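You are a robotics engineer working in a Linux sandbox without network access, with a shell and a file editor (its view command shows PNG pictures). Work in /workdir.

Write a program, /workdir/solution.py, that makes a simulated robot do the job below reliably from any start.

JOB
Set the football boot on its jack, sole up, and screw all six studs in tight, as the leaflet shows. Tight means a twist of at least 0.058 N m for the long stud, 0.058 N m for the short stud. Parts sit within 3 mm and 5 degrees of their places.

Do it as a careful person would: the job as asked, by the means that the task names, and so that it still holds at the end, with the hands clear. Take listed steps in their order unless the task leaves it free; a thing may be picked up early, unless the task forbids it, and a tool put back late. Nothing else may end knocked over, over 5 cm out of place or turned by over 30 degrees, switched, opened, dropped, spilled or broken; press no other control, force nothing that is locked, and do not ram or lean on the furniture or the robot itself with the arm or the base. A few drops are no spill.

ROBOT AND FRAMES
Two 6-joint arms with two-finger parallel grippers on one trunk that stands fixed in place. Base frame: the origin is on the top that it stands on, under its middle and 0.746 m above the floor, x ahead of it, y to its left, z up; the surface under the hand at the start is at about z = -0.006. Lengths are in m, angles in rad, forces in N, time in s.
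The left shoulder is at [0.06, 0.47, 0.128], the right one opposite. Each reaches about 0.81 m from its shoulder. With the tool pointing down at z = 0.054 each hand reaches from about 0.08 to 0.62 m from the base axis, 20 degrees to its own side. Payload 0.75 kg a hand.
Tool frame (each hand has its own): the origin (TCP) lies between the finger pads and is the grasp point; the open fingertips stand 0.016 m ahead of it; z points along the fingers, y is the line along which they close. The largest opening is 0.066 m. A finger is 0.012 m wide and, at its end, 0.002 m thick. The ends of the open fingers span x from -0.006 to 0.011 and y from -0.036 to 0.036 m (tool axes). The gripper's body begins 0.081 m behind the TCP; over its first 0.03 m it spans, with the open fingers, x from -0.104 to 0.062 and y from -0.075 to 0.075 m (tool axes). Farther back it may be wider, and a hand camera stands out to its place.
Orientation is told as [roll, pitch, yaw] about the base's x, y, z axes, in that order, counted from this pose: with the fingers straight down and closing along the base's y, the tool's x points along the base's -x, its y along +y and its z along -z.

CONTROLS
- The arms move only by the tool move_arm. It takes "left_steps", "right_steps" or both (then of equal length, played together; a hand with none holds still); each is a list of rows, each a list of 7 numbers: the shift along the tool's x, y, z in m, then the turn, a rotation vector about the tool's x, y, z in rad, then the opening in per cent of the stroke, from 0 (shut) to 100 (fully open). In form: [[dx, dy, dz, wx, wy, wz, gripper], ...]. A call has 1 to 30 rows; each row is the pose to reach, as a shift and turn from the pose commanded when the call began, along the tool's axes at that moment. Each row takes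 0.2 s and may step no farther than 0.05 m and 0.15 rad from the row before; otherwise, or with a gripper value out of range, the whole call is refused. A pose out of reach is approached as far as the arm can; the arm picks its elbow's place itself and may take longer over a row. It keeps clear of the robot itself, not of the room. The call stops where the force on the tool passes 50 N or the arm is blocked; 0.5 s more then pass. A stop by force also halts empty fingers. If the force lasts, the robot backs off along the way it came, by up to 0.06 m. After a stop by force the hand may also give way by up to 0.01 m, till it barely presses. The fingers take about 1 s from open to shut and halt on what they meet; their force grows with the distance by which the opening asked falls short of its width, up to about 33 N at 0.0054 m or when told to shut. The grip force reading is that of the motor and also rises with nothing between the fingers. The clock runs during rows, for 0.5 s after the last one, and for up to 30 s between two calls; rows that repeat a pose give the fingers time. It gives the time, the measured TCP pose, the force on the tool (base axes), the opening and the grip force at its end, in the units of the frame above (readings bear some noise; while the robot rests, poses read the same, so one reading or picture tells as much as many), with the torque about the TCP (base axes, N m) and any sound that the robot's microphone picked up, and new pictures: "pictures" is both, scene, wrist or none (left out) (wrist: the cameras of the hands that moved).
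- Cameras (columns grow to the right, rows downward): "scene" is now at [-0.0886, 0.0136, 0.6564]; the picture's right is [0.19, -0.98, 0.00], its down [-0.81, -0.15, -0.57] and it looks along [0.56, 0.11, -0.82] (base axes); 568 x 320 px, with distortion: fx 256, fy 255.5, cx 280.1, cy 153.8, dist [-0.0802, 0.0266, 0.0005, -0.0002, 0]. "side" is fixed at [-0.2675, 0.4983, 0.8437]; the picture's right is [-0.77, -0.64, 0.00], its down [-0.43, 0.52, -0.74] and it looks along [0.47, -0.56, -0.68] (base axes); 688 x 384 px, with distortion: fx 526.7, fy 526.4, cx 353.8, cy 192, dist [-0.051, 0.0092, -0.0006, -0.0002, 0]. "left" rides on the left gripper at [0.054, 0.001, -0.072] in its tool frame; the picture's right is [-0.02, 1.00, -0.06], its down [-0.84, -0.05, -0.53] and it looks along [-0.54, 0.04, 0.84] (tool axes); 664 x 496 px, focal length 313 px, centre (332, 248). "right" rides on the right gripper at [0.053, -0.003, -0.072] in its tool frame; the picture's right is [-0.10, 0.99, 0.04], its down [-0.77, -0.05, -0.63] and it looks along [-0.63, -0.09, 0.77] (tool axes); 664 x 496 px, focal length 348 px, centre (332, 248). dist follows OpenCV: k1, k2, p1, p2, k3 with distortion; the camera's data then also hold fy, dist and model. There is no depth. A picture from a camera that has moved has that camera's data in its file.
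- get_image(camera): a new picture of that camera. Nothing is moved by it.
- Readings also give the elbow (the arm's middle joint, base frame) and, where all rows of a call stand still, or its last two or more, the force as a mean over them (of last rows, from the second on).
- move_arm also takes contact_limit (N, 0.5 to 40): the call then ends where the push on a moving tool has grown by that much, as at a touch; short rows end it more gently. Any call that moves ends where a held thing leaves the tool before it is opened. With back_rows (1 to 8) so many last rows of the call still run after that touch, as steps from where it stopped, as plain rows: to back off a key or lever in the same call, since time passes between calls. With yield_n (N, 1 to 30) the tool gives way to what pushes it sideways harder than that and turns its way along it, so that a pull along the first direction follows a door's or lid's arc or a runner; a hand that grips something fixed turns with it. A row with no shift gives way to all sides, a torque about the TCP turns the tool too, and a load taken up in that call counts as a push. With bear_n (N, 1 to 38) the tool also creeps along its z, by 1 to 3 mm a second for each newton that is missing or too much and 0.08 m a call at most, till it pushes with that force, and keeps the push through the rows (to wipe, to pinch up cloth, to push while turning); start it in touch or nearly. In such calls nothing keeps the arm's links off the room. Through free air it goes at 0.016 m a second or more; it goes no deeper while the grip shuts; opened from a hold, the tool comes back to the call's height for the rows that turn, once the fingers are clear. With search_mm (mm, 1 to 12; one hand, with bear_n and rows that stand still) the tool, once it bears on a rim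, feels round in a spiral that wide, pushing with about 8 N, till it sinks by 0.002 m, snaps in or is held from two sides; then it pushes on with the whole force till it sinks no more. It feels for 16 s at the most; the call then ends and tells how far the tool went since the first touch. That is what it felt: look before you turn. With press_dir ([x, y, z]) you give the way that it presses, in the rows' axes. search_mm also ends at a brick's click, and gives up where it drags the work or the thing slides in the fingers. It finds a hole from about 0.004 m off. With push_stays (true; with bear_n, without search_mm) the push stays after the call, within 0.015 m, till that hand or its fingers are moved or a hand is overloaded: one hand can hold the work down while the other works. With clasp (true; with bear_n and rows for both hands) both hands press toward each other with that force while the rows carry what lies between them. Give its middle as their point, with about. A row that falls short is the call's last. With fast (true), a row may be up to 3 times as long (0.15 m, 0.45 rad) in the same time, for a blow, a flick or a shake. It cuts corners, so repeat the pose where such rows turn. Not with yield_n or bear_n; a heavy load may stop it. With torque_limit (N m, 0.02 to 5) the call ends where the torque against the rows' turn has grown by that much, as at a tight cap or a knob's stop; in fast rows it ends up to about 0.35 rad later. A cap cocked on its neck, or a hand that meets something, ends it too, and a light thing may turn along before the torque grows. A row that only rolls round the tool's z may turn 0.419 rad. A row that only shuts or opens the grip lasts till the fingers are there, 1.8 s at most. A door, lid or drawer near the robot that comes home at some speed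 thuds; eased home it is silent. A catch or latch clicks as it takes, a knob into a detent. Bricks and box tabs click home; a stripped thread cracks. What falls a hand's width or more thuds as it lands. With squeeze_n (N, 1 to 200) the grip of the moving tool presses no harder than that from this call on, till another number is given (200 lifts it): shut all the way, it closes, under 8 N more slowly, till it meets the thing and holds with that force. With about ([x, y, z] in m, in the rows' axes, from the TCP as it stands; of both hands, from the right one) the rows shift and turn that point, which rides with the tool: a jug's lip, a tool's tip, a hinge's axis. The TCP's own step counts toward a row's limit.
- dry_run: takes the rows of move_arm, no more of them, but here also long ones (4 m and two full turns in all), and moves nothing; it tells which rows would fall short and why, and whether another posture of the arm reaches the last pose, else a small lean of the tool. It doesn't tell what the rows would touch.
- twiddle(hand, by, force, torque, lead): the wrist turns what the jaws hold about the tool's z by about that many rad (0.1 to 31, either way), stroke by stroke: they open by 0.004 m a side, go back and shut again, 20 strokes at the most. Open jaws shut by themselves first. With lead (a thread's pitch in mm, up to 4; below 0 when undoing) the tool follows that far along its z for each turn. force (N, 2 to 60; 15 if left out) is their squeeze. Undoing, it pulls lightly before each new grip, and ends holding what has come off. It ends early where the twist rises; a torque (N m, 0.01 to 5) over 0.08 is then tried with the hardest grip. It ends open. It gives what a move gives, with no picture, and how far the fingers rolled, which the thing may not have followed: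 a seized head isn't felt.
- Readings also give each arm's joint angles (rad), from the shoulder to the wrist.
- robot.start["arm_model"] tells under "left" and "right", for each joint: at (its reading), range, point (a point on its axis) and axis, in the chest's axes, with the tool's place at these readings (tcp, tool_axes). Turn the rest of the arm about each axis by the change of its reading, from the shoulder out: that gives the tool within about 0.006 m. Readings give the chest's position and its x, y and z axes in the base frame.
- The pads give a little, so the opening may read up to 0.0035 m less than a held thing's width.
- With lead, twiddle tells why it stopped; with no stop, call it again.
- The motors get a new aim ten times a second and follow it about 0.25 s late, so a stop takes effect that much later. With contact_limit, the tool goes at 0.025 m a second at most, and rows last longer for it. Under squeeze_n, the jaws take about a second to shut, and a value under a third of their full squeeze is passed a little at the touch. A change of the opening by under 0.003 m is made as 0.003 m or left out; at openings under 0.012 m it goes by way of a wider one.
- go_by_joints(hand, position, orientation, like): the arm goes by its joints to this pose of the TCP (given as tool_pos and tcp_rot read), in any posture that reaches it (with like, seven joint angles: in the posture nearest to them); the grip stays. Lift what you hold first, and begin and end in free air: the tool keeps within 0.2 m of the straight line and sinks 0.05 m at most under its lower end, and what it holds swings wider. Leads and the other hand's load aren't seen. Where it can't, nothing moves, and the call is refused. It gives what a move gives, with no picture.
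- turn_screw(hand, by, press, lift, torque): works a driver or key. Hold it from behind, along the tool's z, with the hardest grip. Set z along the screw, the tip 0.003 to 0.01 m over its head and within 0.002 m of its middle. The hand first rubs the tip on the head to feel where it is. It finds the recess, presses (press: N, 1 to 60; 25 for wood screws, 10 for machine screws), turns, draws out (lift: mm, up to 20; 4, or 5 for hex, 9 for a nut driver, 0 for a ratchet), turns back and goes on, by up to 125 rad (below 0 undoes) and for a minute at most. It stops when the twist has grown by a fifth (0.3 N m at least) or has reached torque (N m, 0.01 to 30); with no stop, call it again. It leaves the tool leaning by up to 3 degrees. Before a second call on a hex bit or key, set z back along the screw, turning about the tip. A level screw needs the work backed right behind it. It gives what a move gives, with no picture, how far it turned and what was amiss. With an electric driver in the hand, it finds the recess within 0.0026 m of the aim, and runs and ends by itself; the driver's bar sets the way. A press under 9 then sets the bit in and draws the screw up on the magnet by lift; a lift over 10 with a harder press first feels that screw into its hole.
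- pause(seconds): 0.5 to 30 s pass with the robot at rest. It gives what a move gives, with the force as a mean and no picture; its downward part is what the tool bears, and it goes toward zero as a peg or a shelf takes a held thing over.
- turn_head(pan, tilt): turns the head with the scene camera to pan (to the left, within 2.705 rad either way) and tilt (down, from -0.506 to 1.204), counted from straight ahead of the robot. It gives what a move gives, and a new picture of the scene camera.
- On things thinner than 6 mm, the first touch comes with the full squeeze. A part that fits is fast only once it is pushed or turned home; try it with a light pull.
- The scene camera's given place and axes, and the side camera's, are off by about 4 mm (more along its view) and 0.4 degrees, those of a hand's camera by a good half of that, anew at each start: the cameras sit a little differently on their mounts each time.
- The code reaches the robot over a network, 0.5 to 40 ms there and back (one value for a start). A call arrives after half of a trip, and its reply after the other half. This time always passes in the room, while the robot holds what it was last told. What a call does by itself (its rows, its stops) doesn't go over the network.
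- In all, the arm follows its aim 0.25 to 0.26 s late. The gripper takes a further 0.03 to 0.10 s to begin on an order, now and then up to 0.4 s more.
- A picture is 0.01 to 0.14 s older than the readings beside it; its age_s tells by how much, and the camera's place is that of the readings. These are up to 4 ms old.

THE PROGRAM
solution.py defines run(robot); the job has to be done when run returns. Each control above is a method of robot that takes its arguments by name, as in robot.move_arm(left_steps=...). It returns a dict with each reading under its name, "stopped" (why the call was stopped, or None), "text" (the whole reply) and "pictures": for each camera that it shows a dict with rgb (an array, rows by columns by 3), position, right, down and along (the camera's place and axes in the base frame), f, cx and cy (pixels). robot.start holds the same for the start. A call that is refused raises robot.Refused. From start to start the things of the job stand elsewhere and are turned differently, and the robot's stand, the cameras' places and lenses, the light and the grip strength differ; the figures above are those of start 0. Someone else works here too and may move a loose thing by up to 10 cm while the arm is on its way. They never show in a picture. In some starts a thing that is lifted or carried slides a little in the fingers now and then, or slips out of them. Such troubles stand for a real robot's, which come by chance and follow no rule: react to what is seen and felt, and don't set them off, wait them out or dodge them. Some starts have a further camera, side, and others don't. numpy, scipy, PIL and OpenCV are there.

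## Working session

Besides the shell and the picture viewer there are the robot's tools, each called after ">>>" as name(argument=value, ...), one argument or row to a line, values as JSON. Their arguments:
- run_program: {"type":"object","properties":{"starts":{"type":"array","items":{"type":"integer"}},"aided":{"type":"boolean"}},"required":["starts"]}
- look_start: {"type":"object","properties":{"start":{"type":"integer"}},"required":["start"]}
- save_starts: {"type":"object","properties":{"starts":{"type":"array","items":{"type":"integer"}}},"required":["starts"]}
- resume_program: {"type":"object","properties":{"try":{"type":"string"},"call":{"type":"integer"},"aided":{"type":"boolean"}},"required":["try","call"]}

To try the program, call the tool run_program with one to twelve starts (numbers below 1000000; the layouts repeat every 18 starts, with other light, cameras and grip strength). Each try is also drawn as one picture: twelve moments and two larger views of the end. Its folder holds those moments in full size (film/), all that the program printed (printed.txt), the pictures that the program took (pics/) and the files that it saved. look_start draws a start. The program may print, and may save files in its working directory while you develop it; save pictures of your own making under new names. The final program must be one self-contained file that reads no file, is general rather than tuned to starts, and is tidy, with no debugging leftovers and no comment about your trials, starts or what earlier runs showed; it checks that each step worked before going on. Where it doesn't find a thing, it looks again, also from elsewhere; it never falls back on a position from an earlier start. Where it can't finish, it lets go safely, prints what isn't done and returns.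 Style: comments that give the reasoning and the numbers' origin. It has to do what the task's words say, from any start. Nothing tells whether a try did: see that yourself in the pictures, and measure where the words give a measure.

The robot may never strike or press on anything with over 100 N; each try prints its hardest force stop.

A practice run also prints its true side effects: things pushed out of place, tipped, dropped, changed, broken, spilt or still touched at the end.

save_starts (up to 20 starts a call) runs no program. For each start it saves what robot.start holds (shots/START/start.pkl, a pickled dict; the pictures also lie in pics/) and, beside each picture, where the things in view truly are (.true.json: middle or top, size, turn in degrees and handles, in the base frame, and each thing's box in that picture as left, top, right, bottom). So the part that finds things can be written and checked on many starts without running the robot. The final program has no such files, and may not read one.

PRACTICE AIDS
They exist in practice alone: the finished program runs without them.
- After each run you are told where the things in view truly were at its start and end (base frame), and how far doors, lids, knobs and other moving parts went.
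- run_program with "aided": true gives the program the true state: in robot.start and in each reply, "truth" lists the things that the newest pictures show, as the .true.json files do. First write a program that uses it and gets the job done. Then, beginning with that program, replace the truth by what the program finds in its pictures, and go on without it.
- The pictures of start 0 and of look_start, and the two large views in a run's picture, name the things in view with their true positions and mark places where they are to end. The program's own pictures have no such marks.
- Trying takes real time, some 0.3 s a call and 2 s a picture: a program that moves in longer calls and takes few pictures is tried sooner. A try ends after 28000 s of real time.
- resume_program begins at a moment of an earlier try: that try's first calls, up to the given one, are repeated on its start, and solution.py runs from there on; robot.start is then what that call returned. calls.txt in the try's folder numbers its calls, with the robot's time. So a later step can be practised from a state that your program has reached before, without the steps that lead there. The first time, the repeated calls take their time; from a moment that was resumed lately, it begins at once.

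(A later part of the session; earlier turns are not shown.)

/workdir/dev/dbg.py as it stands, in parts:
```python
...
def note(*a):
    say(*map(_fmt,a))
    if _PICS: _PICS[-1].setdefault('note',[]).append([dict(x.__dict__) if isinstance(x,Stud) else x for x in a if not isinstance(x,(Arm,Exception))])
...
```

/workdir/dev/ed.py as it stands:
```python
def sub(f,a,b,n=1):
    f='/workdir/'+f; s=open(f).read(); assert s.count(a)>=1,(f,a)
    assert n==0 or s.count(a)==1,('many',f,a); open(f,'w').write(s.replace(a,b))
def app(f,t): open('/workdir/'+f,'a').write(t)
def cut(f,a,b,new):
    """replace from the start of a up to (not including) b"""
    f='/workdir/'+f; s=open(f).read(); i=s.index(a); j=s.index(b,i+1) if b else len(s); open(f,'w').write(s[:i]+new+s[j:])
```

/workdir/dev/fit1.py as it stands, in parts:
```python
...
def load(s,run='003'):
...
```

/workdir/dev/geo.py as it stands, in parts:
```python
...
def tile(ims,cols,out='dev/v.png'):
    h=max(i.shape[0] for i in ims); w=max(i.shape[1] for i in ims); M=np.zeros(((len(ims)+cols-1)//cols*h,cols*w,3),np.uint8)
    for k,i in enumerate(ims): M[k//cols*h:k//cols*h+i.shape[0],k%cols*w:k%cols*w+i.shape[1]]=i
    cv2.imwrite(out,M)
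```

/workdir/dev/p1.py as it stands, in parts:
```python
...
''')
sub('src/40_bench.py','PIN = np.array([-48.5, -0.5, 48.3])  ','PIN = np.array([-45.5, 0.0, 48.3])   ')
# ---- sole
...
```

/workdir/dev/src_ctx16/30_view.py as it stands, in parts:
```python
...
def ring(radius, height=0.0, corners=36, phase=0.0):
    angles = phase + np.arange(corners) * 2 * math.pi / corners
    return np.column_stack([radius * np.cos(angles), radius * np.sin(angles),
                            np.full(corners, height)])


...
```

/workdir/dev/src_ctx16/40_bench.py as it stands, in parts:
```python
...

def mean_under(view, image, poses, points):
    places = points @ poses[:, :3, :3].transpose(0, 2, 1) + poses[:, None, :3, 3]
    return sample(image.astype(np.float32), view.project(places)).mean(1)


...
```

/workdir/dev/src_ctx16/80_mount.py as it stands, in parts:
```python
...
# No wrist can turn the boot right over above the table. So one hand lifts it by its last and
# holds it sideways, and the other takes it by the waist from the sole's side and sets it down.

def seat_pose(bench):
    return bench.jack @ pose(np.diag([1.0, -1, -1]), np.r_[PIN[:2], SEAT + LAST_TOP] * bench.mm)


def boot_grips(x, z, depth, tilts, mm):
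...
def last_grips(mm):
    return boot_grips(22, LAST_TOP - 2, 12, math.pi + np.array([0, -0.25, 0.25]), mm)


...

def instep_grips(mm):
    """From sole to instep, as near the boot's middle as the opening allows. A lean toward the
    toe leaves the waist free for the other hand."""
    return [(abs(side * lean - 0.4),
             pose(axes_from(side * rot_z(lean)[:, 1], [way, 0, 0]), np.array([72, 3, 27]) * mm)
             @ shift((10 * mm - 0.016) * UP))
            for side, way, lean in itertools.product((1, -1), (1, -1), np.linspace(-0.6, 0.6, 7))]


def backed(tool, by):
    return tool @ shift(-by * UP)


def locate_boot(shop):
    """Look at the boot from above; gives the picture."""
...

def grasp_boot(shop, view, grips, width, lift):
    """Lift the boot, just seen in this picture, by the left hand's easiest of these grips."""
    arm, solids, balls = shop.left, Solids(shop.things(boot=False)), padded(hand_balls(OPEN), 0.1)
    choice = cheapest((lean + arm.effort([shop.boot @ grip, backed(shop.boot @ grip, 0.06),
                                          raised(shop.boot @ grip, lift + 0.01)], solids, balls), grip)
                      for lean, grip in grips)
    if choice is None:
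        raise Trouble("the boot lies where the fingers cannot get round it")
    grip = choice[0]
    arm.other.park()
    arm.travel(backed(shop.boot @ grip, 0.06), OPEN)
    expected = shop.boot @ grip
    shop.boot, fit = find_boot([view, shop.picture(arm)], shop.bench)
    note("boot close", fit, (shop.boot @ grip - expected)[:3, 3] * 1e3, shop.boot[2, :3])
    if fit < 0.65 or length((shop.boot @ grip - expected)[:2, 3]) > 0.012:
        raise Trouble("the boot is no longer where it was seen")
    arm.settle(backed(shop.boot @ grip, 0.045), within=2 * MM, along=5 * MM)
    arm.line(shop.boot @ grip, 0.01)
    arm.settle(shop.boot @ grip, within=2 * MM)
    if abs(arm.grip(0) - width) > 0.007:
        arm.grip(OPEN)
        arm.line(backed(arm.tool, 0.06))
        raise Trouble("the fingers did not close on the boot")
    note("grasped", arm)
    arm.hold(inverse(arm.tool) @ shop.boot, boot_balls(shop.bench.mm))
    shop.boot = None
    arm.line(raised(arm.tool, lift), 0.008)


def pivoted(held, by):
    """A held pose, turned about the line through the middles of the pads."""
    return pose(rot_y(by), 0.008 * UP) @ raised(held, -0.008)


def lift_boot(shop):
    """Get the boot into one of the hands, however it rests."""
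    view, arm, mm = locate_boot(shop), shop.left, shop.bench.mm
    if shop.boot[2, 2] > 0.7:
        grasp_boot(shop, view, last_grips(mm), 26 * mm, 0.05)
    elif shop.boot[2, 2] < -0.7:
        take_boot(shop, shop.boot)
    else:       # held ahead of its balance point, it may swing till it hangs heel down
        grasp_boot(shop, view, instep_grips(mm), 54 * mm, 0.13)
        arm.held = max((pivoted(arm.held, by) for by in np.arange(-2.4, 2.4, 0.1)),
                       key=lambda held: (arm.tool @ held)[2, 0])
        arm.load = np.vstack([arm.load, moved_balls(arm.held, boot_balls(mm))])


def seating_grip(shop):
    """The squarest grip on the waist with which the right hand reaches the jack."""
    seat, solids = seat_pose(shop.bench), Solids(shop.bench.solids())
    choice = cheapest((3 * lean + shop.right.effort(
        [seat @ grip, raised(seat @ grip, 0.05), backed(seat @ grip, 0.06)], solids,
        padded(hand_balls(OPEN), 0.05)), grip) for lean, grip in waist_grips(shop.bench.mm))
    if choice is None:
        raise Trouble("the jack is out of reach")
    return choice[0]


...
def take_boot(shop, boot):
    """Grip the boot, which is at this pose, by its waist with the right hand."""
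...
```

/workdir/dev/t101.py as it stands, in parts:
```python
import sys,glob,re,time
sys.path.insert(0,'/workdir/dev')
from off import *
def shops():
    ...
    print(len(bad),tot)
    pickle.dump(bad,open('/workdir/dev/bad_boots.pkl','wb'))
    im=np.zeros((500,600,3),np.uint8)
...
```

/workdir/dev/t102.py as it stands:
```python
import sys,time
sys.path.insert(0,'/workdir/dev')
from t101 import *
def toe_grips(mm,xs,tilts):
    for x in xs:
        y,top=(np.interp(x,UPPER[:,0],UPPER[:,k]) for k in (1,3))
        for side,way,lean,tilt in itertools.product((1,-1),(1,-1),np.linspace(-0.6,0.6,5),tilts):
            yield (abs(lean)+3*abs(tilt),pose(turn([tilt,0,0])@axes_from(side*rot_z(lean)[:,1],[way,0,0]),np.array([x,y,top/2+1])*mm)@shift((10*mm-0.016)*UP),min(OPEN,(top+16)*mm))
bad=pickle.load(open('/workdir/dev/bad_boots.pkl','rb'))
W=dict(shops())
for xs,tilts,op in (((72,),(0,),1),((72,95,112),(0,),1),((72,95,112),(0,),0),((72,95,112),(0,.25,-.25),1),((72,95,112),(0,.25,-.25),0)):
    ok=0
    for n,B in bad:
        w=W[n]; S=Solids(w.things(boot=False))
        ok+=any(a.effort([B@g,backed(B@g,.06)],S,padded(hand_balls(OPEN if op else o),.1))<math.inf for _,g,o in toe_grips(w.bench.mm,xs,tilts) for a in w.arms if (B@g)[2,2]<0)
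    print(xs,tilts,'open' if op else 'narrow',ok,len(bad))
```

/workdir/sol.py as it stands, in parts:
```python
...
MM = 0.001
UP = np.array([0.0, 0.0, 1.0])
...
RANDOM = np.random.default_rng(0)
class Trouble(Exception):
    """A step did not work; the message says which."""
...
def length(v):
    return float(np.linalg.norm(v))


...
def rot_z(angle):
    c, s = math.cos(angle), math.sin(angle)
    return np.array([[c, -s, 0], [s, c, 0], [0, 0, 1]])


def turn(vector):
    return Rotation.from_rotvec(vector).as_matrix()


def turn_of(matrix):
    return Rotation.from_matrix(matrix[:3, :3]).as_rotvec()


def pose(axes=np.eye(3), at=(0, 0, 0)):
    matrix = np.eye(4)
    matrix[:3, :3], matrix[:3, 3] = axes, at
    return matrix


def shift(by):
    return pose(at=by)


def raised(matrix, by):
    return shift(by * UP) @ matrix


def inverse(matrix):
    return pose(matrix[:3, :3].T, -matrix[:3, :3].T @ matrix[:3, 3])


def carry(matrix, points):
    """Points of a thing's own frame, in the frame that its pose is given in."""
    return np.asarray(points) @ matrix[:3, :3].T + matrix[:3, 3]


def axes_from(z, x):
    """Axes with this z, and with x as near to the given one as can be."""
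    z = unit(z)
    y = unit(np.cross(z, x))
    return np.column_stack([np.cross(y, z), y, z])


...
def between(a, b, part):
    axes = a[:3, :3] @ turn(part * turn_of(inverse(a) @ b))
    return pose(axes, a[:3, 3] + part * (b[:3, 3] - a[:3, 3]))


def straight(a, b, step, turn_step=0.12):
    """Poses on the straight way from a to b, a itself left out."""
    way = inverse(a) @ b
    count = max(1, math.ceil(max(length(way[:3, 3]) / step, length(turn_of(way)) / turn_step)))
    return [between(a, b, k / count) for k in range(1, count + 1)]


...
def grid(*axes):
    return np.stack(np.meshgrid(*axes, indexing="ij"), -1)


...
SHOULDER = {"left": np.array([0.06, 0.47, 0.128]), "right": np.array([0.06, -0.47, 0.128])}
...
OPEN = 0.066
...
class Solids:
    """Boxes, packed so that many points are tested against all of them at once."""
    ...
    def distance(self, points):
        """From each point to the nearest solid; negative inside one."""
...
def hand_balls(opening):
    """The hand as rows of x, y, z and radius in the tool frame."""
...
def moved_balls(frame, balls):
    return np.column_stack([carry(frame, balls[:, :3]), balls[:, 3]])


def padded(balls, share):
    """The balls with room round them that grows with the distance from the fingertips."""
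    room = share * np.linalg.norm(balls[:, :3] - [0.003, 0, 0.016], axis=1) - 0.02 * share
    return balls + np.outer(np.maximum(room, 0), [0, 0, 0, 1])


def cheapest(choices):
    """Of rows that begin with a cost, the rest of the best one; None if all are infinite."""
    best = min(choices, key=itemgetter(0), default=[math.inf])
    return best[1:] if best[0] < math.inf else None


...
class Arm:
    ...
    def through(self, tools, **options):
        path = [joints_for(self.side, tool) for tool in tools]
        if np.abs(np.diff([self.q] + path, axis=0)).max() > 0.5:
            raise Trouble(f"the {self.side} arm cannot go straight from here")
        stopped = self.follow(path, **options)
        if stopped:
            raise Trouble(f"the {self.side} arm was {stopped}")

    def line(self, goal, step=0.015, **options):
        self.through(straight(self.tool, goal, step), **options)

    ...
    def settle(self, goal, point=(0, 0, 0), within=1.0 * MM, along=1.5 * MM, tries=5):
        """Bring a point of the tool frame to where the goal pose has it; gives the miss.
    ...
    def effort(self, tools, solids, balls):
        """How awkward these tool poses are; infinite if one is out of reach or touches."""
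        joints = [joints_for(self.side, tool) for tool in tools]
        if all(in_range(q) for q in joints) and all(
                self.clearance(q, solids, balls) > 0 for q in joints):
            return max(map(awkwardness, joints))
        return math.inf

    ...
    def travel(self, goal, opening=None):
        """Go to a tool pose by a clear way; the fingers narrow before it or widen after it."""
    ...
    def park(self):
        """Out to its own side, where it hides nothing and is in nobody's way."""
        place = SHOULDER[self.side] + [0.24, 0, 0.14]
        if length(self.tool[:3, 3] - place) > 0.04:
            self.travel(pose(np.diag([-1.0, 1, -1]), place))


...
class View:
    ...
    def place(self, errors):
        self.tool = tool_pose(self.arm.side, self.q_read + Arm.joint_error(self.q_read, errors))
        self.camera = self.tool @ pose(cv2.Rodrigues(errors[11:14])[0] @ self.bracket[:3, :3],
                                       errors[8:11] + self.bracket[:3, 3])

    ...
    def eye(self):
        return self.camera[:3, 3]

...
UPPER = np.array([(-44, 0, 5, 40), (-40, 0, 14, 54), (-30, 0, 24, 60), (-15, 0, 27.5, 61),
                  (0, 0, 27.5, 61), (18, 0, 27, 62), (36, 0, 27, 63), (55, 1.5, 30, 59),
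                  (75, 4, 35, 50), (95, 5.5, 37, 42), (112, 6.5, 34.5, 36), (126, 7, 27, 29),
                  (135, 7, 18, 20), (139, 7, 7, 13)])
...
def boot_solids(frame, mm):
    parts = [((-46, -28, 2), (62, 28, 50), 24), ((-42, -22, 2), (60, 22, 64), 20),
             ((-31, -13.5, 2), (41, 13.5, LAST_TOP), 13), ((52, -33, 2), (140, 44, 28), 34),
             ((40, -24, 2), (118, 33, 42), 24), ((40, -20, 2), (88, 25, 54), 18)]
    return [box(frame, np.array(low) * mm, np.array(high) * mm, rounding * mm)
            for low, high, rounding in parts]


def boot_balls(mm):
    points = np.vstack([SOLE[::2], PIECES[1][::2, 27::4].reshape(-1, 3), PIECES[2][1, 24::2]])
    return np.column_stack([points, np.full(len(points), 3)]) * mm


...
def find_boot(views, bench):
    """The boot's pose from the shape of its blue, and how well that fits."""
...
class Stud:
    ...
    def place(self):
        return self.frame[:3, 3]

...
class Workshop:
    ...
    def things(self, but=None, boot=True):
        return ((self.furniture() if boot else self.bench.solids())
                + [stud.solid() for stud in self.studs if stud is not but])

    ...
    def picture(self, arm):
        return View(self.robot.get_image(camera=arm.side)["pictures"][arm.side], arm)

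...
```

```bash
cd /workdir && cat > /tmp/ed1.py <<'E'
import sys; sys.path.insert(0,'/workdir/dev')
from ed import *
f='src/80_mount.py'
cut(f,'def instep_grips(mm):','def backed(','''def instep_grips(mm, x=72, tilt=0.0):
    """From sole to instep, by default as near the boot's middle as the opening allows. A lean
    toward the toe leaves the waist free for the other hand."""
    y, top = (np.interp(x, UPPER[:, 0], UPPER[:, column]) for column in (1, 3))
    middle = pose(turn([tilt, 0, 0]), np.array([x, y, top / 2 + 1]) * mm)
    return [(abs(side * lean - 0.4) + 3 * abs(tilt),
             middle @ pose(axes_from(side * rot_z(lean)[:, 1], [way, 0, 0])) @ shift((10 * mm - 0.016) * UP))
            for side, way, lean in itertools.product((1, -1), (1, -1), np.linspace(-0.6, 0.6, 7))]


''')
cut(f,'def grasp_boot(','def pivoted(','''def easiest_grip(shop, arm, boot, grips, lift):
    """The cost of the best of these grips for raising a boot at this pose, and that grip."""
    solids, balls = Solids(shop.things(boot=False)), padded(hand_balls(OPEN), 0.1)
    return min(((lean + arm.effort([boot @ grip, backed(boot @ grip, 0.06),
                                    raised(boot @ grip, lift + 0.01)], solids, balls), grip)
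                for lean, grip in grips), key=itemgetter(0))


def grasp_boot(shop, view, arm, grip, widths, lift):
    """Raise the boot, just seen in this picture; the fingers must halt between these widths."""
    arm.other.park()
    arm.travel(backed(shop.boot @ grip, 0.06), OPEN)
    expected = shop.boot @ grip
    shop.boot, fit = find_boot([view, shop.picture(arm)], shop.bench)
    note("boot close", fit, (shop.boot @ grip - expected)[:3, 3] * 1e3, shop.boot[2, :3])
    if fit < 0.65 or length((shop.boot @ grip - expected)[:2, 3]) > 0.012:
        raise Trouble("the boot is no longer where it was seen")
    arm.settle(backed(shop.boot @ grip, 0.045), within=2 * MM, along=5 * MM)
    arm.line(shop.boot @ grip, 0.01)
    arm.settle(shop.boot @ grip, within=2 * MM)
    if not widths[0] < arm.grip(0) / shop.bench.mm < widths[1]:
        arm.grip(OPEN)
        arm.line(backed(arm.tool, 0.06))
        raise Trouble("the fingers did not close on the boot")
    note("grasped", arm)
    arm.hold(inverse(arm.tool) @ shop.boot, boot_balls(shop.bench.mm))
    shop.boot = None
    arm.line(raised(arm.tool, lift), 0.008)


def drags(shop, holds, grips, lift):
    """Rows of cost, arm, hold and the boot's new pose: random ways to slide it, in one of these
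    holds, to where the left hand can lift it by one of those grips."""
    solids, balls = Solids(shop.things(boot=False)), padded(hand_balls(OPEN), 0.1)
    start, points = raised(shop.boot, SKIM), boot_balls(shop.bench.mm)[:, :3]
    holds = sorted(((easiest_grip(shop, arm, shop.boot, [hold], SKIM)[0], arm, hold[1])
                    for hold in holds for arm in shop.arms), key=itemgetter(0))
    tightest = min(0, solids.distance(carry(start, points)).min()) - MM
    for x, y, spin in RANDOM.normal(0, [0.07, 0.12, 0.6], (3000, 3)):
        end = shift([x, y, 0]) @ pose(rot_z(spin) @ start[:3, :3], start[:3, 3])
        if any(solids.distance(carry(between(start, end, part), points)).min() < tightest
               for part in (1, 0.5)):
            continue
        # It rocks by some millimetres when it is let go.
        later = max(easiest_grip(shop, shop.left, shift(off) @ end, grips, lift)[0]
                    for off in ring(0.008, -SKIM, 3))
        for cost, arm, hold in holds[:10] if later < math.inf else []:
            way = straight(start @ hold, end @ hold, 0.01)
            if all(solids.distance(carry(tool @ inverse(hold), points)).min() > tightest for tool in way):
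                yield cost + later + 0.1 * len(way) + arm.effort(way, solids, balls), arm, hold, end


def drag_boot(shop, view, holds, grips, lift):
    """Draw the boot out of a tight spot with whichever hand gets a hold on it."""
    choice = cheapest(itertools.islice(drags(shop, holds, grips, lift), 200))
    if choice is None:
        raise Trouble("the boot lies where the fingers cannot get round it")
    arm, hold, end = choice
    note("dragging", arm.side, hold[:3, 3] * 1e3, (end - shop.boot)[:3, 3] * 1e3, turn_of(end @ inverse(shop.boot)))
    try:
        grasp_boot(shop, view, arm, hold, (19, 61), SKIM)
        arm.line(end @ hold, 0.01)
    finally:
        if arm.held is not None:
            shop.boot = raised(arm.tool @ arm.held, -SKIM)
            arm.grip(OPEN)
            arm.line(backed(arm.tool, 0.06), 0.01)


''')
cut(f,'def lift_boot(shop):','def seating_grip(','''def lift_boot(shop):
    """Get the boot into one of the hands, however it rests."""
    view, arm, mm = locate_boot(shop), shop.left, shop.bench.mm
    standing = shop.boot[2, 2] > 0.7
    if shop.boot[2, 2] < -0.7:
        take_boot(shop, shop.boot)
        return
    grips, widths, lift = (last_grips(mm), (19, 33), 0.05) if standing else (instep_grips(mm), (47, 61), 0.13)
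    cost, grip = easiest_grip(shop, arm, shop.boot, grips, lift)
    if cost == math.inf:
        holds = grips if standing else [hold for x in (72, 95, 112) for tilt in (0, -0.25, 0.25)
                                        for hold in instep_grips(mm, x, tilt)]
        drag_boot(shop, view, holds, grips, lift)
        raise Trouble("the boot lies where the left hand cannot lift it")
    grasp_boot(shop, view, arm, grip, widths, lift)
    if not standing:        # held ahead of its balance point, it may swing till it hangs heel down
        arm.held = max((pivoted(arm.held, by) for by in np.arange(-2.4, 2.4, 0.1)),
                       key=lambda held: (arm.tool @ held)[2, 0])
        arm.load = np.vstack([arm.load, moved_balls(arm.held, boot_balls(mm))])


''')
sub(f,'''from the sole's side and sets it down.

''','''from the sole's side and sets it down.

SKIM = 0.006        # how high a dragged boot is held: more than the arm sinks on its way


''')
E
python3 /tmp/ed1.py && cat src/[0-9]*.py > sol.py && grep -n "def ring" -A6 src/30_view.py && cat > dev/t103.py <<'E'
import sys,time
sys.path.insert(0,'/workdir/dev')
from t101 import *
bad=pickle.load(open('/workdir/dev/bad_boots.pkl','rb'))
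W=dict(shops()); ok=0; T=[]; ims=[]
for n,B in bad[::2]:
    w=W[n]; w.boot=B; mm=w.bench.mm; t=time.time()
    holds=[hold for x in (72, 95, 112) for tilt in (0, -0.25, 0.25) for hold in instep_grips(mm, x, tilt)]
    c=cheapest(itertools.islice(drags(w,holds,instep_grips(mm),.13),200)); T.append(time.time()-t); ok+=c is not None
    im=np.zeros((150,200,3),np.uint8); S=Solids(w.things(boot=False))
    g=grid(np.arange(150),np.arange(200)); P=np.dstack([(149-g[...,0])*.004,(100-g[...,1])*.004,0*g[...,0]+w.bench.table+.006])
    im[(S.distance(P.reshape(-1,3))<0).reshape(150,200)]=90
    f=lambda p:(int(100-p[1]*250),int(149-p[0]*250))
    for b,col in ((B,(255,120,0)),)+(((c[2],(0,255,0)),) if c else ()):
        cv2.polylines(im,[cv2.convexHull(np.array([f(p) for p in carry(b,boot_balls(mm)[:,:3])]))],1,col)
    cv2.putText(im,'%d %s'%(n,c[0].side if c else 'NONE'),(2,12),0,.45,(0,255,255)); ims.append(im)
print(ok,len(T),np.round(T)); tile(ims,7)
E
time python3 dev/t103.py
```

```text
140:def ring(radius, height=0.0, corners=36, phase=0.0):
141-    angles = phase + np.arange(corners) * 2 * math.pi / corners
142-    return np.column_stack([radius * np.cos(angles), radius * np.sin(angles),
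143-                            np.full(corners, height)])
144-
145-
146-def joined(outlines):
35 40 [ 4.  4.  7.  2. 20.  3.  3.  1.  4.  2.  2.  8.  2.  2.  7.  2.  3.  3.  3.  6.  2.  3.  2.  9.  3.  2.  3.  4.  2.  2.  3.  8.  2.  4.  4.  6.  4.  3.  2.  4.]
real	2m44.310s
user	2m41.656s
sys	0m1.440s
```

View /workdir/dev/v.png

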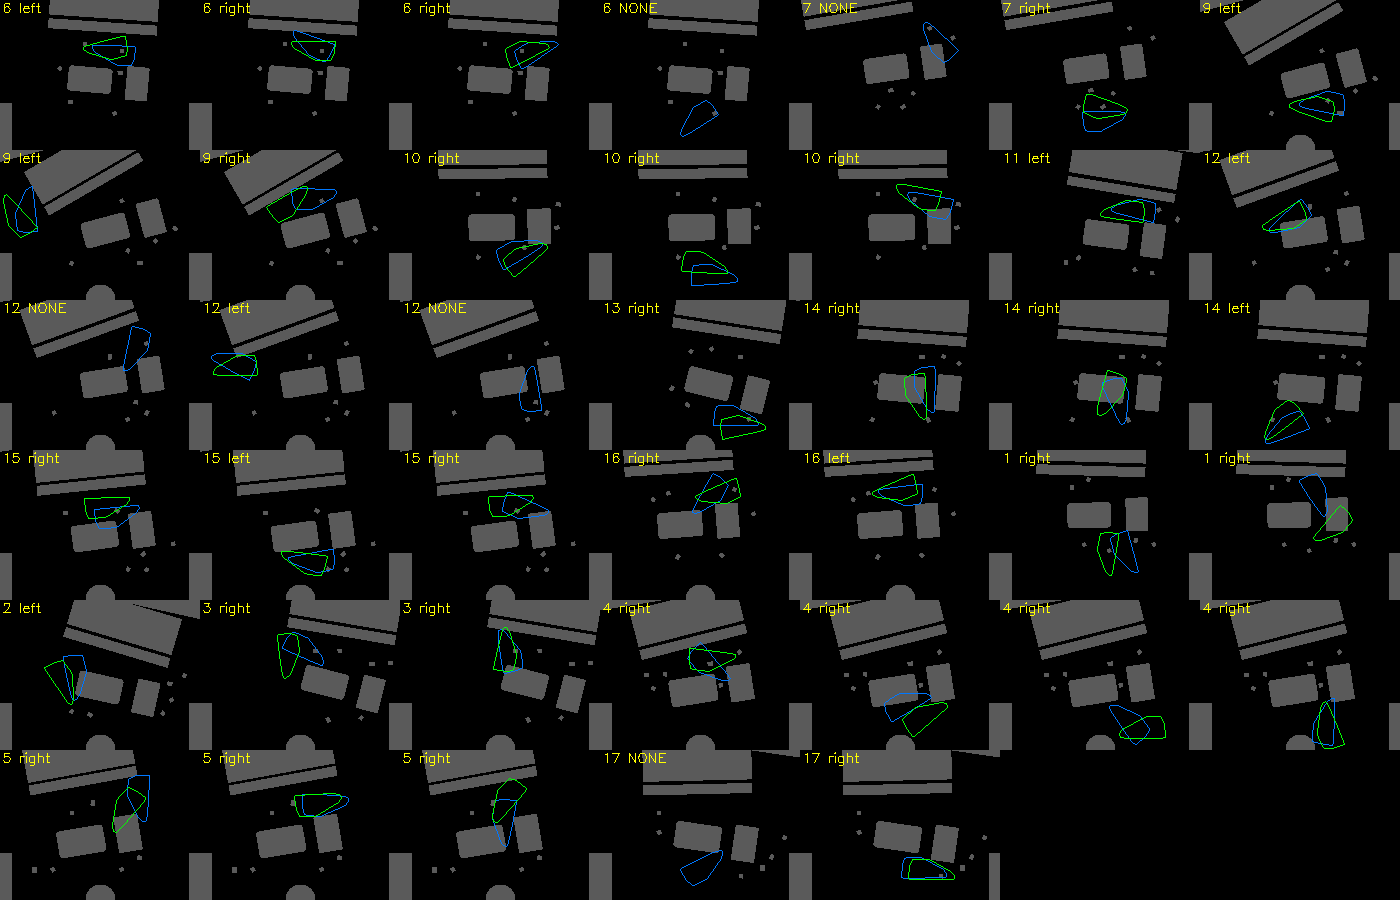

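```bash
cd /workdir && cat > /tmp/ed2.py <<'E'
import sys; sys.path.insert(0,'/workdir/dev')
from ed import *
f='src/80_mount.py'
sub(f,'''SKIM = 0.006        # how high a dragged boot is held: more than the arm sinks on its way
''','''SKIM = 0.022        # a boot that is only moved aside is raised just over the studs' height
''')
cut(f,'def drags(','def pivoted(','''def ways_aside(shop, holds, grips, lift):
    """Rows of cost, arm, hold and the boot's new pose: random ways to move it straight, in one
    of the holds, to a free place from which the left hand can lift it by one of the grips."""
    bench, start = shop.bench, shop.boot
    solids, hand = Solids(shop.things(boot=False)), padded(hand_balls(OPEN), 0.1)
    outside = boot_balls(bench.mm)[:, :3]
    inside = grid(range(-45, 145, 10), (-25, 5, 35), range(5, 80, 10)).reshape(-1, 3) * bench.mm
    inside = inside[Solids(boot_solids(np.eye(4), bench.mm)).distance(inside) < 5 * MM]
    holds = sorted(((easiest_grip(shop, arm, start, [hold], SKIM)[0], arm, hold[1])
                    for hold in holds for arm in shop.arms), key=itemgetter(0))
    drop = bench.table - carry(start, outside)[:, 2].min()

    def gap(boot):
        return solids.distance(carry(raised(boot, SKIM), outside)).min()

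    for x, y, spin in RANDOM.normal(0, [0.1, 0.2, 0.7], (4000, 3)):
        end = pose(rot_z(spin) @ start[:3, :3], start[:3, 3] + [x, y, drop])
        footprint = carry(end, inside) * [1, 1, 0] + (bench.table + 0.01) * UP
        if not in_front(footprint).all() or solids.distance(footprint).min() < 0.009:
            continue
        # It rocks by some millimetres when it is let go.
        later = max(easiest_grip(shop, shop.left, shift(off) @ end, grips, lift)[0]
                    for off in ring(0.008, 0, 3))
        for cost, arm, hold in holds[:10] if later < math.inf else []:
            way = straight(start @ hold, end @ hold, 0.01)
            if min(gap(tool @ inverse(hold)) for tool in way) > min(gap(start), 0.005) - MM:
                cost += arm.effort([raised(tool, SKIM) for tool in way] + [backed(way[-1], 0.06)], solids, hand)
                yield cost + later + 0.1 * len(way), arm, hold, end


def move_boot_aside(shop, view, holds, grips, lift):
    """Get the boot out of a tight spot with whichever hand finds a hold on it."""
    choice = cheapest(itertools.islice(ways_aside(shop, holds, grips, lift), 300))
    if choice is None:
        raise Trouble("the boot lies where the fingers cannot get round it")
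    arm, hold, end = choice
    note("aside", arm.side, hold[:3, 3] * 1e3, (end - shop.boot)[:3, 3] * 1e3, turn_of(end @ inverse(shop.boot)))
    try:
        grasp_boot(shop, view, arm, hold, (19, 61), SKIM)
        arm.line(raised(end @ hold, SKIM), 0.01)
        arm.line(raised(end @ hold, 2 * MM), 0.005, free=False)
    finally:        # no other step can go on from this hold
        if arm.held is not None:
            shop.boot = arm.tool @ arm.held
            arm.grip(OPEN)
            arm.line(backed(arm.tool, 0.06), 0.01)


''')
sub(f,'drag_boot(shop, view, holds, grips, lift)\n        raise','move_boot_aside(shop, view, holds, grips, lift)\n        raise')
sub('src/40_bench.py','def mean_under(','''def in_front(points):
    """Which points lie between the arms and well inside the table's edges."""
    return np.all(np.abs(points[..., :2] - [0.27, 0]) < [0.23, 0.38], -1)


def mean_under(''')
E
python3 /tmp/ed2.py && cat src/[0-9]*.py > sol.py && sed -i 's/drags(w,holds,instep_grips(mm),.13),200/ways_aside(w,holds,instep_grips(mm),.13),300/; s/w.bench.table+.006/max(w.bench.table+.006,.0005)/' dev/t103.py && time python3 dev/t103.py
```

```text
26 40 [ 6.  5.  6.  2.  7.  3.  5.  3.  6.  4.  3.  7.  5.  4.  4.  3. 11.  5. 16. 21.  3. 11.  5.  9.  5.  6.  4. 12.  3.  3.  3.  5.  8.  7.  5.  5.  6.  9.  3.  4.]
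real	4m5.922s
user	4m2.599s
sys	0m1.811s
```

View /workdir/dev/v.png

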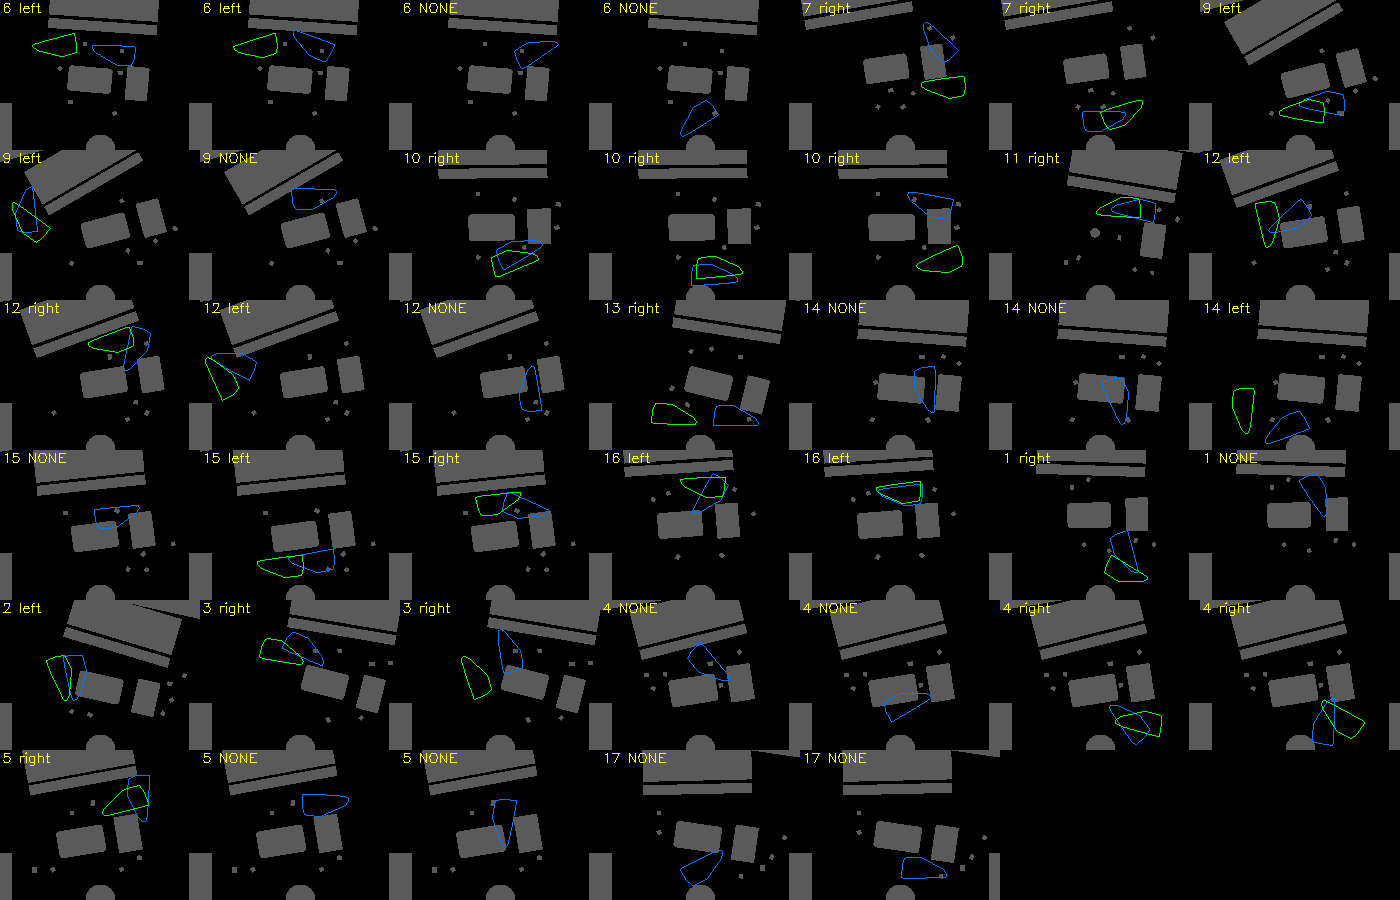

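```bash
cd /workdir && cat > dev/t104.py <<'E'
import sys,time,collections
sys.path.insert(0,'/workdir/dev')
from t101 import *
bad=pickle.load(open('/workdir/dev/bad_boots.pkl','rb'))[::2]
W=dict(shops())
for k in (2,3,8,16,18,19,21,27,31,32,36,37,38,39):
    n,B=bad[k]; shop=w=W[n]; w.boot=B; mm=w.bench.mm; grips=instep_grips(mm); lift=.13
    holds=[hold for x in (72, 95, 112) for tilt in (0, -0.25, 0.25) for hold in instep_grips(mm, x, tilt)]
    bench, start = shop.bench, shop.boot
    solids, hand = Solids(shop.things(boot=False)), padded(hand_balls(OPEN), 0.1)
    outside = boot_balls(bench.mm)[:, :3]
    inside = grid(range(-45, 145, 10), (-25, 5, 35), range(5, 80, 10)).reshape(-1, 3) * bench.mm
    inside = inside[Solids(boot_solids(np.eye(4), bench.mm)).distance(inside) < 5 * MM]
    holds = sorted(((easiest_grip(shop, arm, start, [hold], SKIM)[0], arm, hold[1]) for hold in holds for arm in shop.arms), key=itemgetter(0))
    holds=[h for h in holds if h[0]<99]
    drop = bench.table - carry(start, outside)[:, 2].min()
    gap=lambda boot: solids.distance(carry(raised(boot, SKIM), outside)).min()
    C=collections.Counter()
    for x, y, spin in RANDOM.normal(0, [0.1, 0.2, 0.7], (3000, 3)):
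        end = pose(rot_z(spin) @ start[:3, :3], start[:3, 3] + [x, y, drop])
        footprint = carry(end, inside) * [1, 1, 0] + (bench.table + 0.01) * UP
        if not in_front(footprint).all() or solids.distance(footprint).min() < 0.009: continue
        C['free']+=1
        if not min(gap(b) for b in straight(start,end,.01)) > min(gap(start), 0.005) - MM: continue
        C['path']+=1
        later = max(easiest_grip(shop, shop.left, shift(off) @ end, grips, lift)[0] for off in ring(0.008, 0, 3))
        C['later']+=later<99
        ok=any(arm.effort([raised(t,SKIM) for t in straight(start@h,end@h,.02)],solids,hand)<99 for c,arm,h in holds[::3])
        C['arm']+=ok; C['both']+=ok and later<99
    print(k,n,collections.Counter(h[1].side for h in holds),round(gap(start)*1e3,1),dict(C))
E
time python3 dev/t104.py
```

```text
2 6 Counter({'right': 76, 'left': 3}) 11.4 {'free': 178, 'path': 134, 'later': np.int64(27), 'arm': 112, 'both': np.int64(5)}
3 6 Counter() 13.7 {'free': 233, 'path': 176, 'later': np.int64(148), 'arm': 0, 'both': 0}
8 9 Counter({'right': 54, 'left': 2}) 10.9 {'free': 57, 'path': 22, 'later': np.int64(17), 'arm': 17, 'both': np.int64(12)}
16 12 Counter() 10.5 {'free': 149, 'path': 44, 'later': np.int64(0), 'arm': 0, 'both': 0}
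18 14 Counter({'right': 9, 'left': 5}) 0.5 {'free': 188, 'path': 31, 'later': np.int64(0), 'arm': 26, 'both': np.int64(0)}
19 14 Counter({'right': 55, 'left': 16}) 1.7 {'free': 215}
21 15 Counter({'right': 91, 'left': 12}) 7.7 {'free': 139}
27 1 Counter({'right': 33}) 11.3 {'free': 174, 'path': 80, 'later': np.int64(0), 'arm': 80, 'both': np.int64(0)}
31 4 Counter({'right': 12}) 10.7 {'free': 86, 'path': 49, 'later': np.int64(0), 'arm': 49, 'both': np.int64(0)}
32 4 Counter({'right': 28}) 1.3 {'free': 177, 'path': 27, 'later': np.int64(3), 'arm': 10, 'both': np.int64(0)}
36 5 Counter({'right': 96, 'left': 11}) 13.7 {'free': 255, 'path': 248, 'later': np.int64(19), 'arm': 238, 'both': np.int64(9)}
37 5 Counter() 11.2 {'free': 265, 'path': 180, 'later': np.int64(2), 'arm': 0, 'both': 0}
38 17 Counter() 0.4 {'free': 223, 'path': 134, 'later': np.int64(93), 'arm': 0, 'both': 0}
39 17 Counter({'right': 78, 'left': 15}) 10.8 {'free': 190, 'path': 163, 'later': np.int64(127), 'arm': 24, 'both': np.int64(2)}
real	0m49.236s
user	0m48.872s
sys	0m0.141s
```

```bash
cd /workdir && sed -i 's/^for xs,tilts,op in .*/for xs,tilts,op in (((72,95,112),(0,.25,-.25),1),((72,100,120),(0,.25,-.25),1),((72,95,112),(0,.2,-.2,.4,-.4),1),((72,95,115),(0,.35,-.35),1)):/' dev/t102.py && python3 dev/t102.py; cat > /tmp/ed3.py <<'E'
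import sys; sys.path.insert(0,'/workdir/dev')
from ed import *
f='src/80_mount.py'
cut(f,'def ways_aside(','def move_boot_aside(','''def ways_aside(shop, holds, grips, lift):
    """Rows of cost, arm, hold and the boot's new pose: random ways to move it straight to a free
    place in one of the holds, if possible so that the left hand can lift it by one of the grips."""
    bench, start = shop.bench, shop.boot
    solids, hand = Solids(shop.things(boot=False)), padded(hand_balls(OPEN), 0.1)
    outside = boot_balls(bench.mm)[:, :3]
    inside = grid(range(-45, 145, 10), (-25, 5, 35), range(5, 80, 10)).reshape(-1, 3) * bench.mm
    inside = inside[Solids(boot_solids(np.eye(4), bench.mm)).distance(inside) < 5 * MM]
    holds = [(lean, arm, hold) for lean, hold in holds for arm in shop.arms
             if easiest_grip(shop, arm, start, [(lean, hold)], SKIM)[0] < math.inf]
    drop = bench.table - carry(start, outside)[:, 2].min()

    def gap(boot):
        return solids.distance(carry(raised(boot, SKIM), outside)).min()

    for x, y, spin in RANDOM.normal(0, [0.1, 0.2, 0.8], (12000 if holds else 0, 3)):
        end = pose(rot_z(spin) @ start[:3, :3], start[:3, 3] + [x, y, drop])
        footprint = carry(end, inside) * [1, 1, 0] + (bench.table + 0.01) * UP
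        if not in_front(footprint).all() or solids.distance(footprint).min() < 0.009:
            continue
        # It rocks by some millimetres when it is let go. Failing a grip, nearer that hand will do.
        later = max(easiest_grip(shop, shop.left, shift(off) @ end, grips, lift)[0]
                    for off in ring(0.008, 0, 3))
        later = min(later, 10 + 20 * length(footprint.mean(0) - SHOULDER["left"]))
        for lean, arm, hold in (holds[k] for k in RANDOM.permutation(len(holds))[:12]):
            way = straight(start @ hold, end @ hold, 0.01)
            if min(gap(tool @ inverse(hold)) for tool in way) > min(gap(start), 0.005) - MM:
                effort = arm.effort([raised(tool, SKIM) for tool in way] + [backed(way[-1], 0.06)], solids, hand)
                yield lean + effort + later + 0.1 * len(way), arm, hold, end


''')
sub(f,'ways_aside(shop, holds, grips, lift), 300))','ways_aside(shop, holds, grips, lift), 1500))')
E
python3 /tmp/ed3.py && cat src/[0-9]*.py > sol.py && sed -i 's/,300))/,1500))/; s/(72, 95, 112)/(72, 95, 115)/; s/(0, -0.25, 0.25)/(0, -0.2, 0.2, -0.4, 0.4)/' dev/t103.py && (timeout 560 python3 dev/t103.py)
```

```text
(72, 95, 112) (0, 0.25, -0.25) open 76 79
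(72, 100, 120) (0, 0.25, -0.25) open 77 79
(72, 95, 112) (0, 0.2, -0.2, 0.4, -0.4) open 77 79
(72, 95, 115) (0, 0.35, -0.35) open 76 79
```

```bash
cd /workdir && cat > /tmp/ed4.py <<'E'
import sys; sys.path.insert(0,'/workdir/dev')
from ed import *
f='src/80_mount.py'
cut(f,'def ways_aside(','def pivoted(','''def free_ways(shop, solids):
    """Random straight ways, as lists of poses, on which the boot skims to a free place."""
    bench, start = shop.bench, shop.boot
    outside = boot_balls(bench.mm)[:, :3]
    inside = grid(range(-45, 145, 10), (-25, 5, 35), range(5, 80, 10)).reshape(-1, 3) * bench.mm
    inside = inside[Solids(boot_solids(np.eye(4), bench.mm)).distance(inside) < 5 * MM]
    drop = bench.table - carry(start, outside)[:, 2].min()

    def gap(boot):
        return solids.distance(carry(raised(boot, SKIM), outside)).min()

    for x, y, spin in RANDOM.normal(0, [0.1, 0.2, 0.8], (8000, 3)):
        end = pose(rot_z(spin) @ start[:3, :3], start[:3, 3] + [x, y, drop])
        footprint = carry(end, inside) * [1, 1, 0] + (bench.table + 0.01) * UP
        if in_front(footprint).all() and solids.distance(footprint).min() > 0.009:
            way = straight(start, end, 0.01, 0.08)
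            if min(map(gap, way)) > min(gap(start), 0.005) - MM:
                yield way


def move_boot_aside(shop, view, holds, grips, lift):
    """Get the boot out of a tight spot, by one of the holds with either hand, to where the left
    hand can lift it by one of the grips; failing that, nearer to this hand."""
    solids, hand = Solids(shop.things(boot=False)), padded(hand_balls(OPEN), 0.1)
    holds = [(lean, arm, hold) for lean, hold in holds for arm in shop.arms
             if easiest_grip(shop, arm, shop.boot, [(lean, hold)], SKIM)[0] < math.inf]
    choices = []
    for way in itertools.islice(free_ways(shop, solids), 150):
        choice = min(((lean + arm.effort([backed(way[-1] @ hold, 0.06)]
                                         + [raised(boot @ hold, SKIM) for boot in way], solids, hand), arm, hold)
                      for lean, arm, hold in (holds[k] for k in RANDOM.permutation(len(holds))[:15])),
                     key=itemgetter(0), default=[math.inf])
        if choice[0] < math.inf:
            later = max(easiest_grip(shop, shop.left, shift(off) @ way[-1], grips, lift)[0]
                        for off in ring(0.008, 0, 3))       # it rocks by so much when it is let go
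            later = min(later, 10 + 20 * length(way[-1][:3, 3] - SHOULDER["left"]))
            choices.append((choice[0] + later + 0.1 * len(way), *choice[1:], way))
    choice = cheapest(choices)
    if choice is None:
        raise Trouble("the boot lies where the fingers cannot get round it")
    arm, hold, way = choice
    note("aside", arm.side, hold[:3, 3] * 1e3, (way[-1] - shop.boot)[:3, 3] * 1e3, turn_of(way[-1] @ inverse(shop.boot)), min(choices, key=itemgetter(0))[0], way[-1])
    try:
        grasp_boot(shop, view, arm, hold, (19, 61), SKIM)
        arm.through([raised(boot @ hold, SKIM) for boot in way])
        arm.line(raised(way[-1] @ hold, 2 * MM), 0.005, free=False)
    finally:        # no other step can go on from such a hold
        if arm.held is not None:
            shop.boot = arm.tool @ arm.held
            arm.grip(OPEN)
            arm.line(backed(arm.tool, 0.06), 0.01)


''')
sub(f,'(72, 95, 112)','(72, 100, 120)')
E
python3 /tmp/ed4.py && cat src/[0-9]*.py > sol.py && python3 - <<'E'
import sys; sys.path.insert(0,'/workdir/dev')
from ed import *
cut('dev/t103.py','    holds=[hold','    im=np.zeros','''    holds=[hold for x in (72, 100, 120) for tilt in (0, -0.25, 0.25) for hold in instep_grips(mm, x, tilt)]
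    def stop(*a): raise KeyError(a)
    sol.note=stop; c=None
    try: move_boot_aside(w,None,holds,instep_grips(mm),.13)
    except KeyError as e: a=e.args[0]; c=(getattr(w,a[1]),a[5],a[6],a[2][0])
    except Trouble: pass
    T.append(time.time()-t); ok+=c is not None
''')
sub('dev/t103.py',"c[0].side if c else","c[0].side+' %.1f x%d'%(c[1],c[3]) if c else")
E
time timeout 560 python3 dev/t103.py
```

```text
35 40 [ 9. 10.  9.  1.  9.  7.  9.  5.  3.  6.  6.  8. 10. 11.  7.  9.  3.  6.  7.  4. 11.  3. 10.  8.  9.  8.  8. 12. 10.  9.  8. 12.  4.  6.  8.  8.  8.  1.  2.  4.]
real	4m47.467s
user	4m45.613s
sys	0m1.741s
```

View /workdir/dev/v.png

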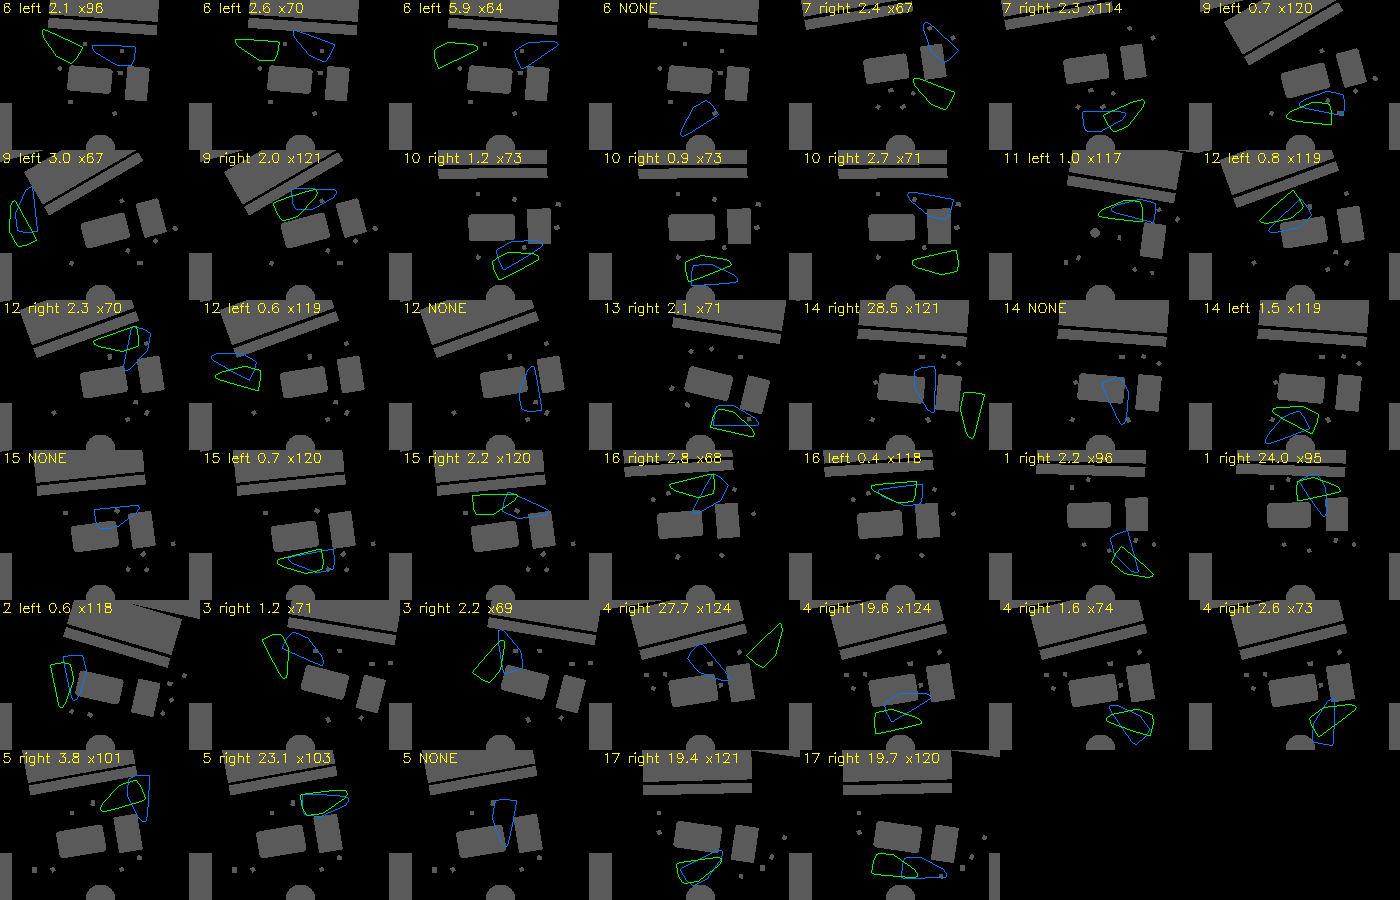

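```bash
cd /workdir; grep -n "likely_places\|wide_views" src/*.py; sed -n '/^def fit_stud/,$p' src/86_screw.py; sed -n '/^def lift_boot/,/^def seating_grip/p' src/80_mount.py; cat dev/e61.py; tail -3 runs/091_start315/calls.txt runs/091_start317/calls.txt runs/049_start128/calls.txt 2>/dev/null || for f in runs/091_start315 runs/091_start317 runs/049_start128; do tail -n 2 $f/calls.txt; done; ls runs/049_start128/*.pkl
```

```text
src/60_studs.py:218:def likely_places(views, bench, solids):
src/84_fetch.py:34:            place = next((spot for spot in likely_places([view], bench, Solids(shop.things()))
src/84_fetch.py:48:def wide_views(shop):
src/84_fetch.py:81:    places = likely_places(views, shop.bench, Solids(shop.furniture()))
src/84_fetch.py:90:        survey(shop, wide_views(shop))
def fit_stud(shop, kind):
    """Get one more stud of this kind in tight, going on from wherever it is."""
    if not shop.seated:
        mount_boot(shop)
    for _ in range(4):          # enough to find one, move it, start it and tighten it
        for stud in shop.studs:
            if stud.socket is not None and not stud.tight:
                checkpoint(shop, "started")
                return tighten(shop, stud)
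        fetch_stud(shop, kind)
    raise Trouble(f"no {kind} stud lies within reach")


def lift_boot(shop):
    """Get the boot into one of the hands, however it rests."""
    view, arm, mm = locate_boot(shop), shop.left, shop.bench.mm
    standing = shop.boot[2, 2] > 0.7
    if shop.boot[2, 2] < -0.7:
        take_boot(shop, shop.boot)
        return
    grips, widths, lift = (last_grips(mm), (19, 33), 0.05) if standing else (instep_grips(mm), (47, 61), 0.13)
    cost, grip = easiest_grip(shop, arm, shop.boot, grips, lift)
    if cost == math.inf:
        holds = grips if standing else [hold for x in (72, 100, 120) for tilt in (0, -0.25, 0.25)
                                        for hold in instep_grips(mm, x, tilt)]
        move_boot_aside(shop, view, holds, grips, lift)
        raise Trouble("the boot lies where the left hand cannot lift it")
    grasp_boot(shop, view, arm, grip, widths, lift)
    if not standing:        # held ahead of its balance point, it may swing till it hangs heel down
        arm.held = max((pivoted(arm.held, by) for by in np.arange(-2.4, 2.4, 0.1)),
                       key=lambda held: (arm.tool @ held)[2, 0])
        arm.load = np.vstack([arm.load, moved_balls(arm.held, boot_balls(mm))])


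def seating_grip(shop):
def run(robot):
    shop=restore(robot,'077_start283',754); arm=shop.right
    stud=[s for s in shop.studs if s.socket is None][0]; shop.studs.remove(stud); shop.in_hand=stud
    arm.forget_command(); arm.opening=0; print('width',arm.width, 'left moved',length(shop.left.command-shop.left.q_read))
    if length(shop.left.command-shop.left.q_read)>.08: shop.left.forget_command()
    stud.frame=stud_in(shop,5,0); arm.hold(inverse(arm.tool)@stud.frame,stud.balls())
    try:
        if CASE==1:
            G=globals(); keep={k:G[k] for k in ('see_held_stud','see_socket','best_spin')}
            G.update(see_held_stud=lambda *a:1,see_socket=lambda *a:(shop.boot,stud.place),best_spin=lambda *a:(0,0))
            def settle(*a,**k):
                G.update(keep); del arm.travel,arm.line,arm.settle
                raise Trouble('left the tool')
            arm.travel=arm.line=lambda *a,**k:None; arm.settle=settle
            try: start_stud(shop,arm,5)
            except Trouble as t: print(t,[s.socket for s in shop.studs])
        work(shop); print('done')
        for arm in shop.arms: arm.park()
    except Exception: say(traceback.format_exc()); print(traceback.format_exc()[-300:])
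    dump(shop)
182 431.7 s get_image
183 438.8 s move_arm
958 1847.0 s move_arm
959 1848.5 s move_arm
147 365.8 s move_arm
148 365.8 s get_image
runs/049_start128/state.pkl
```

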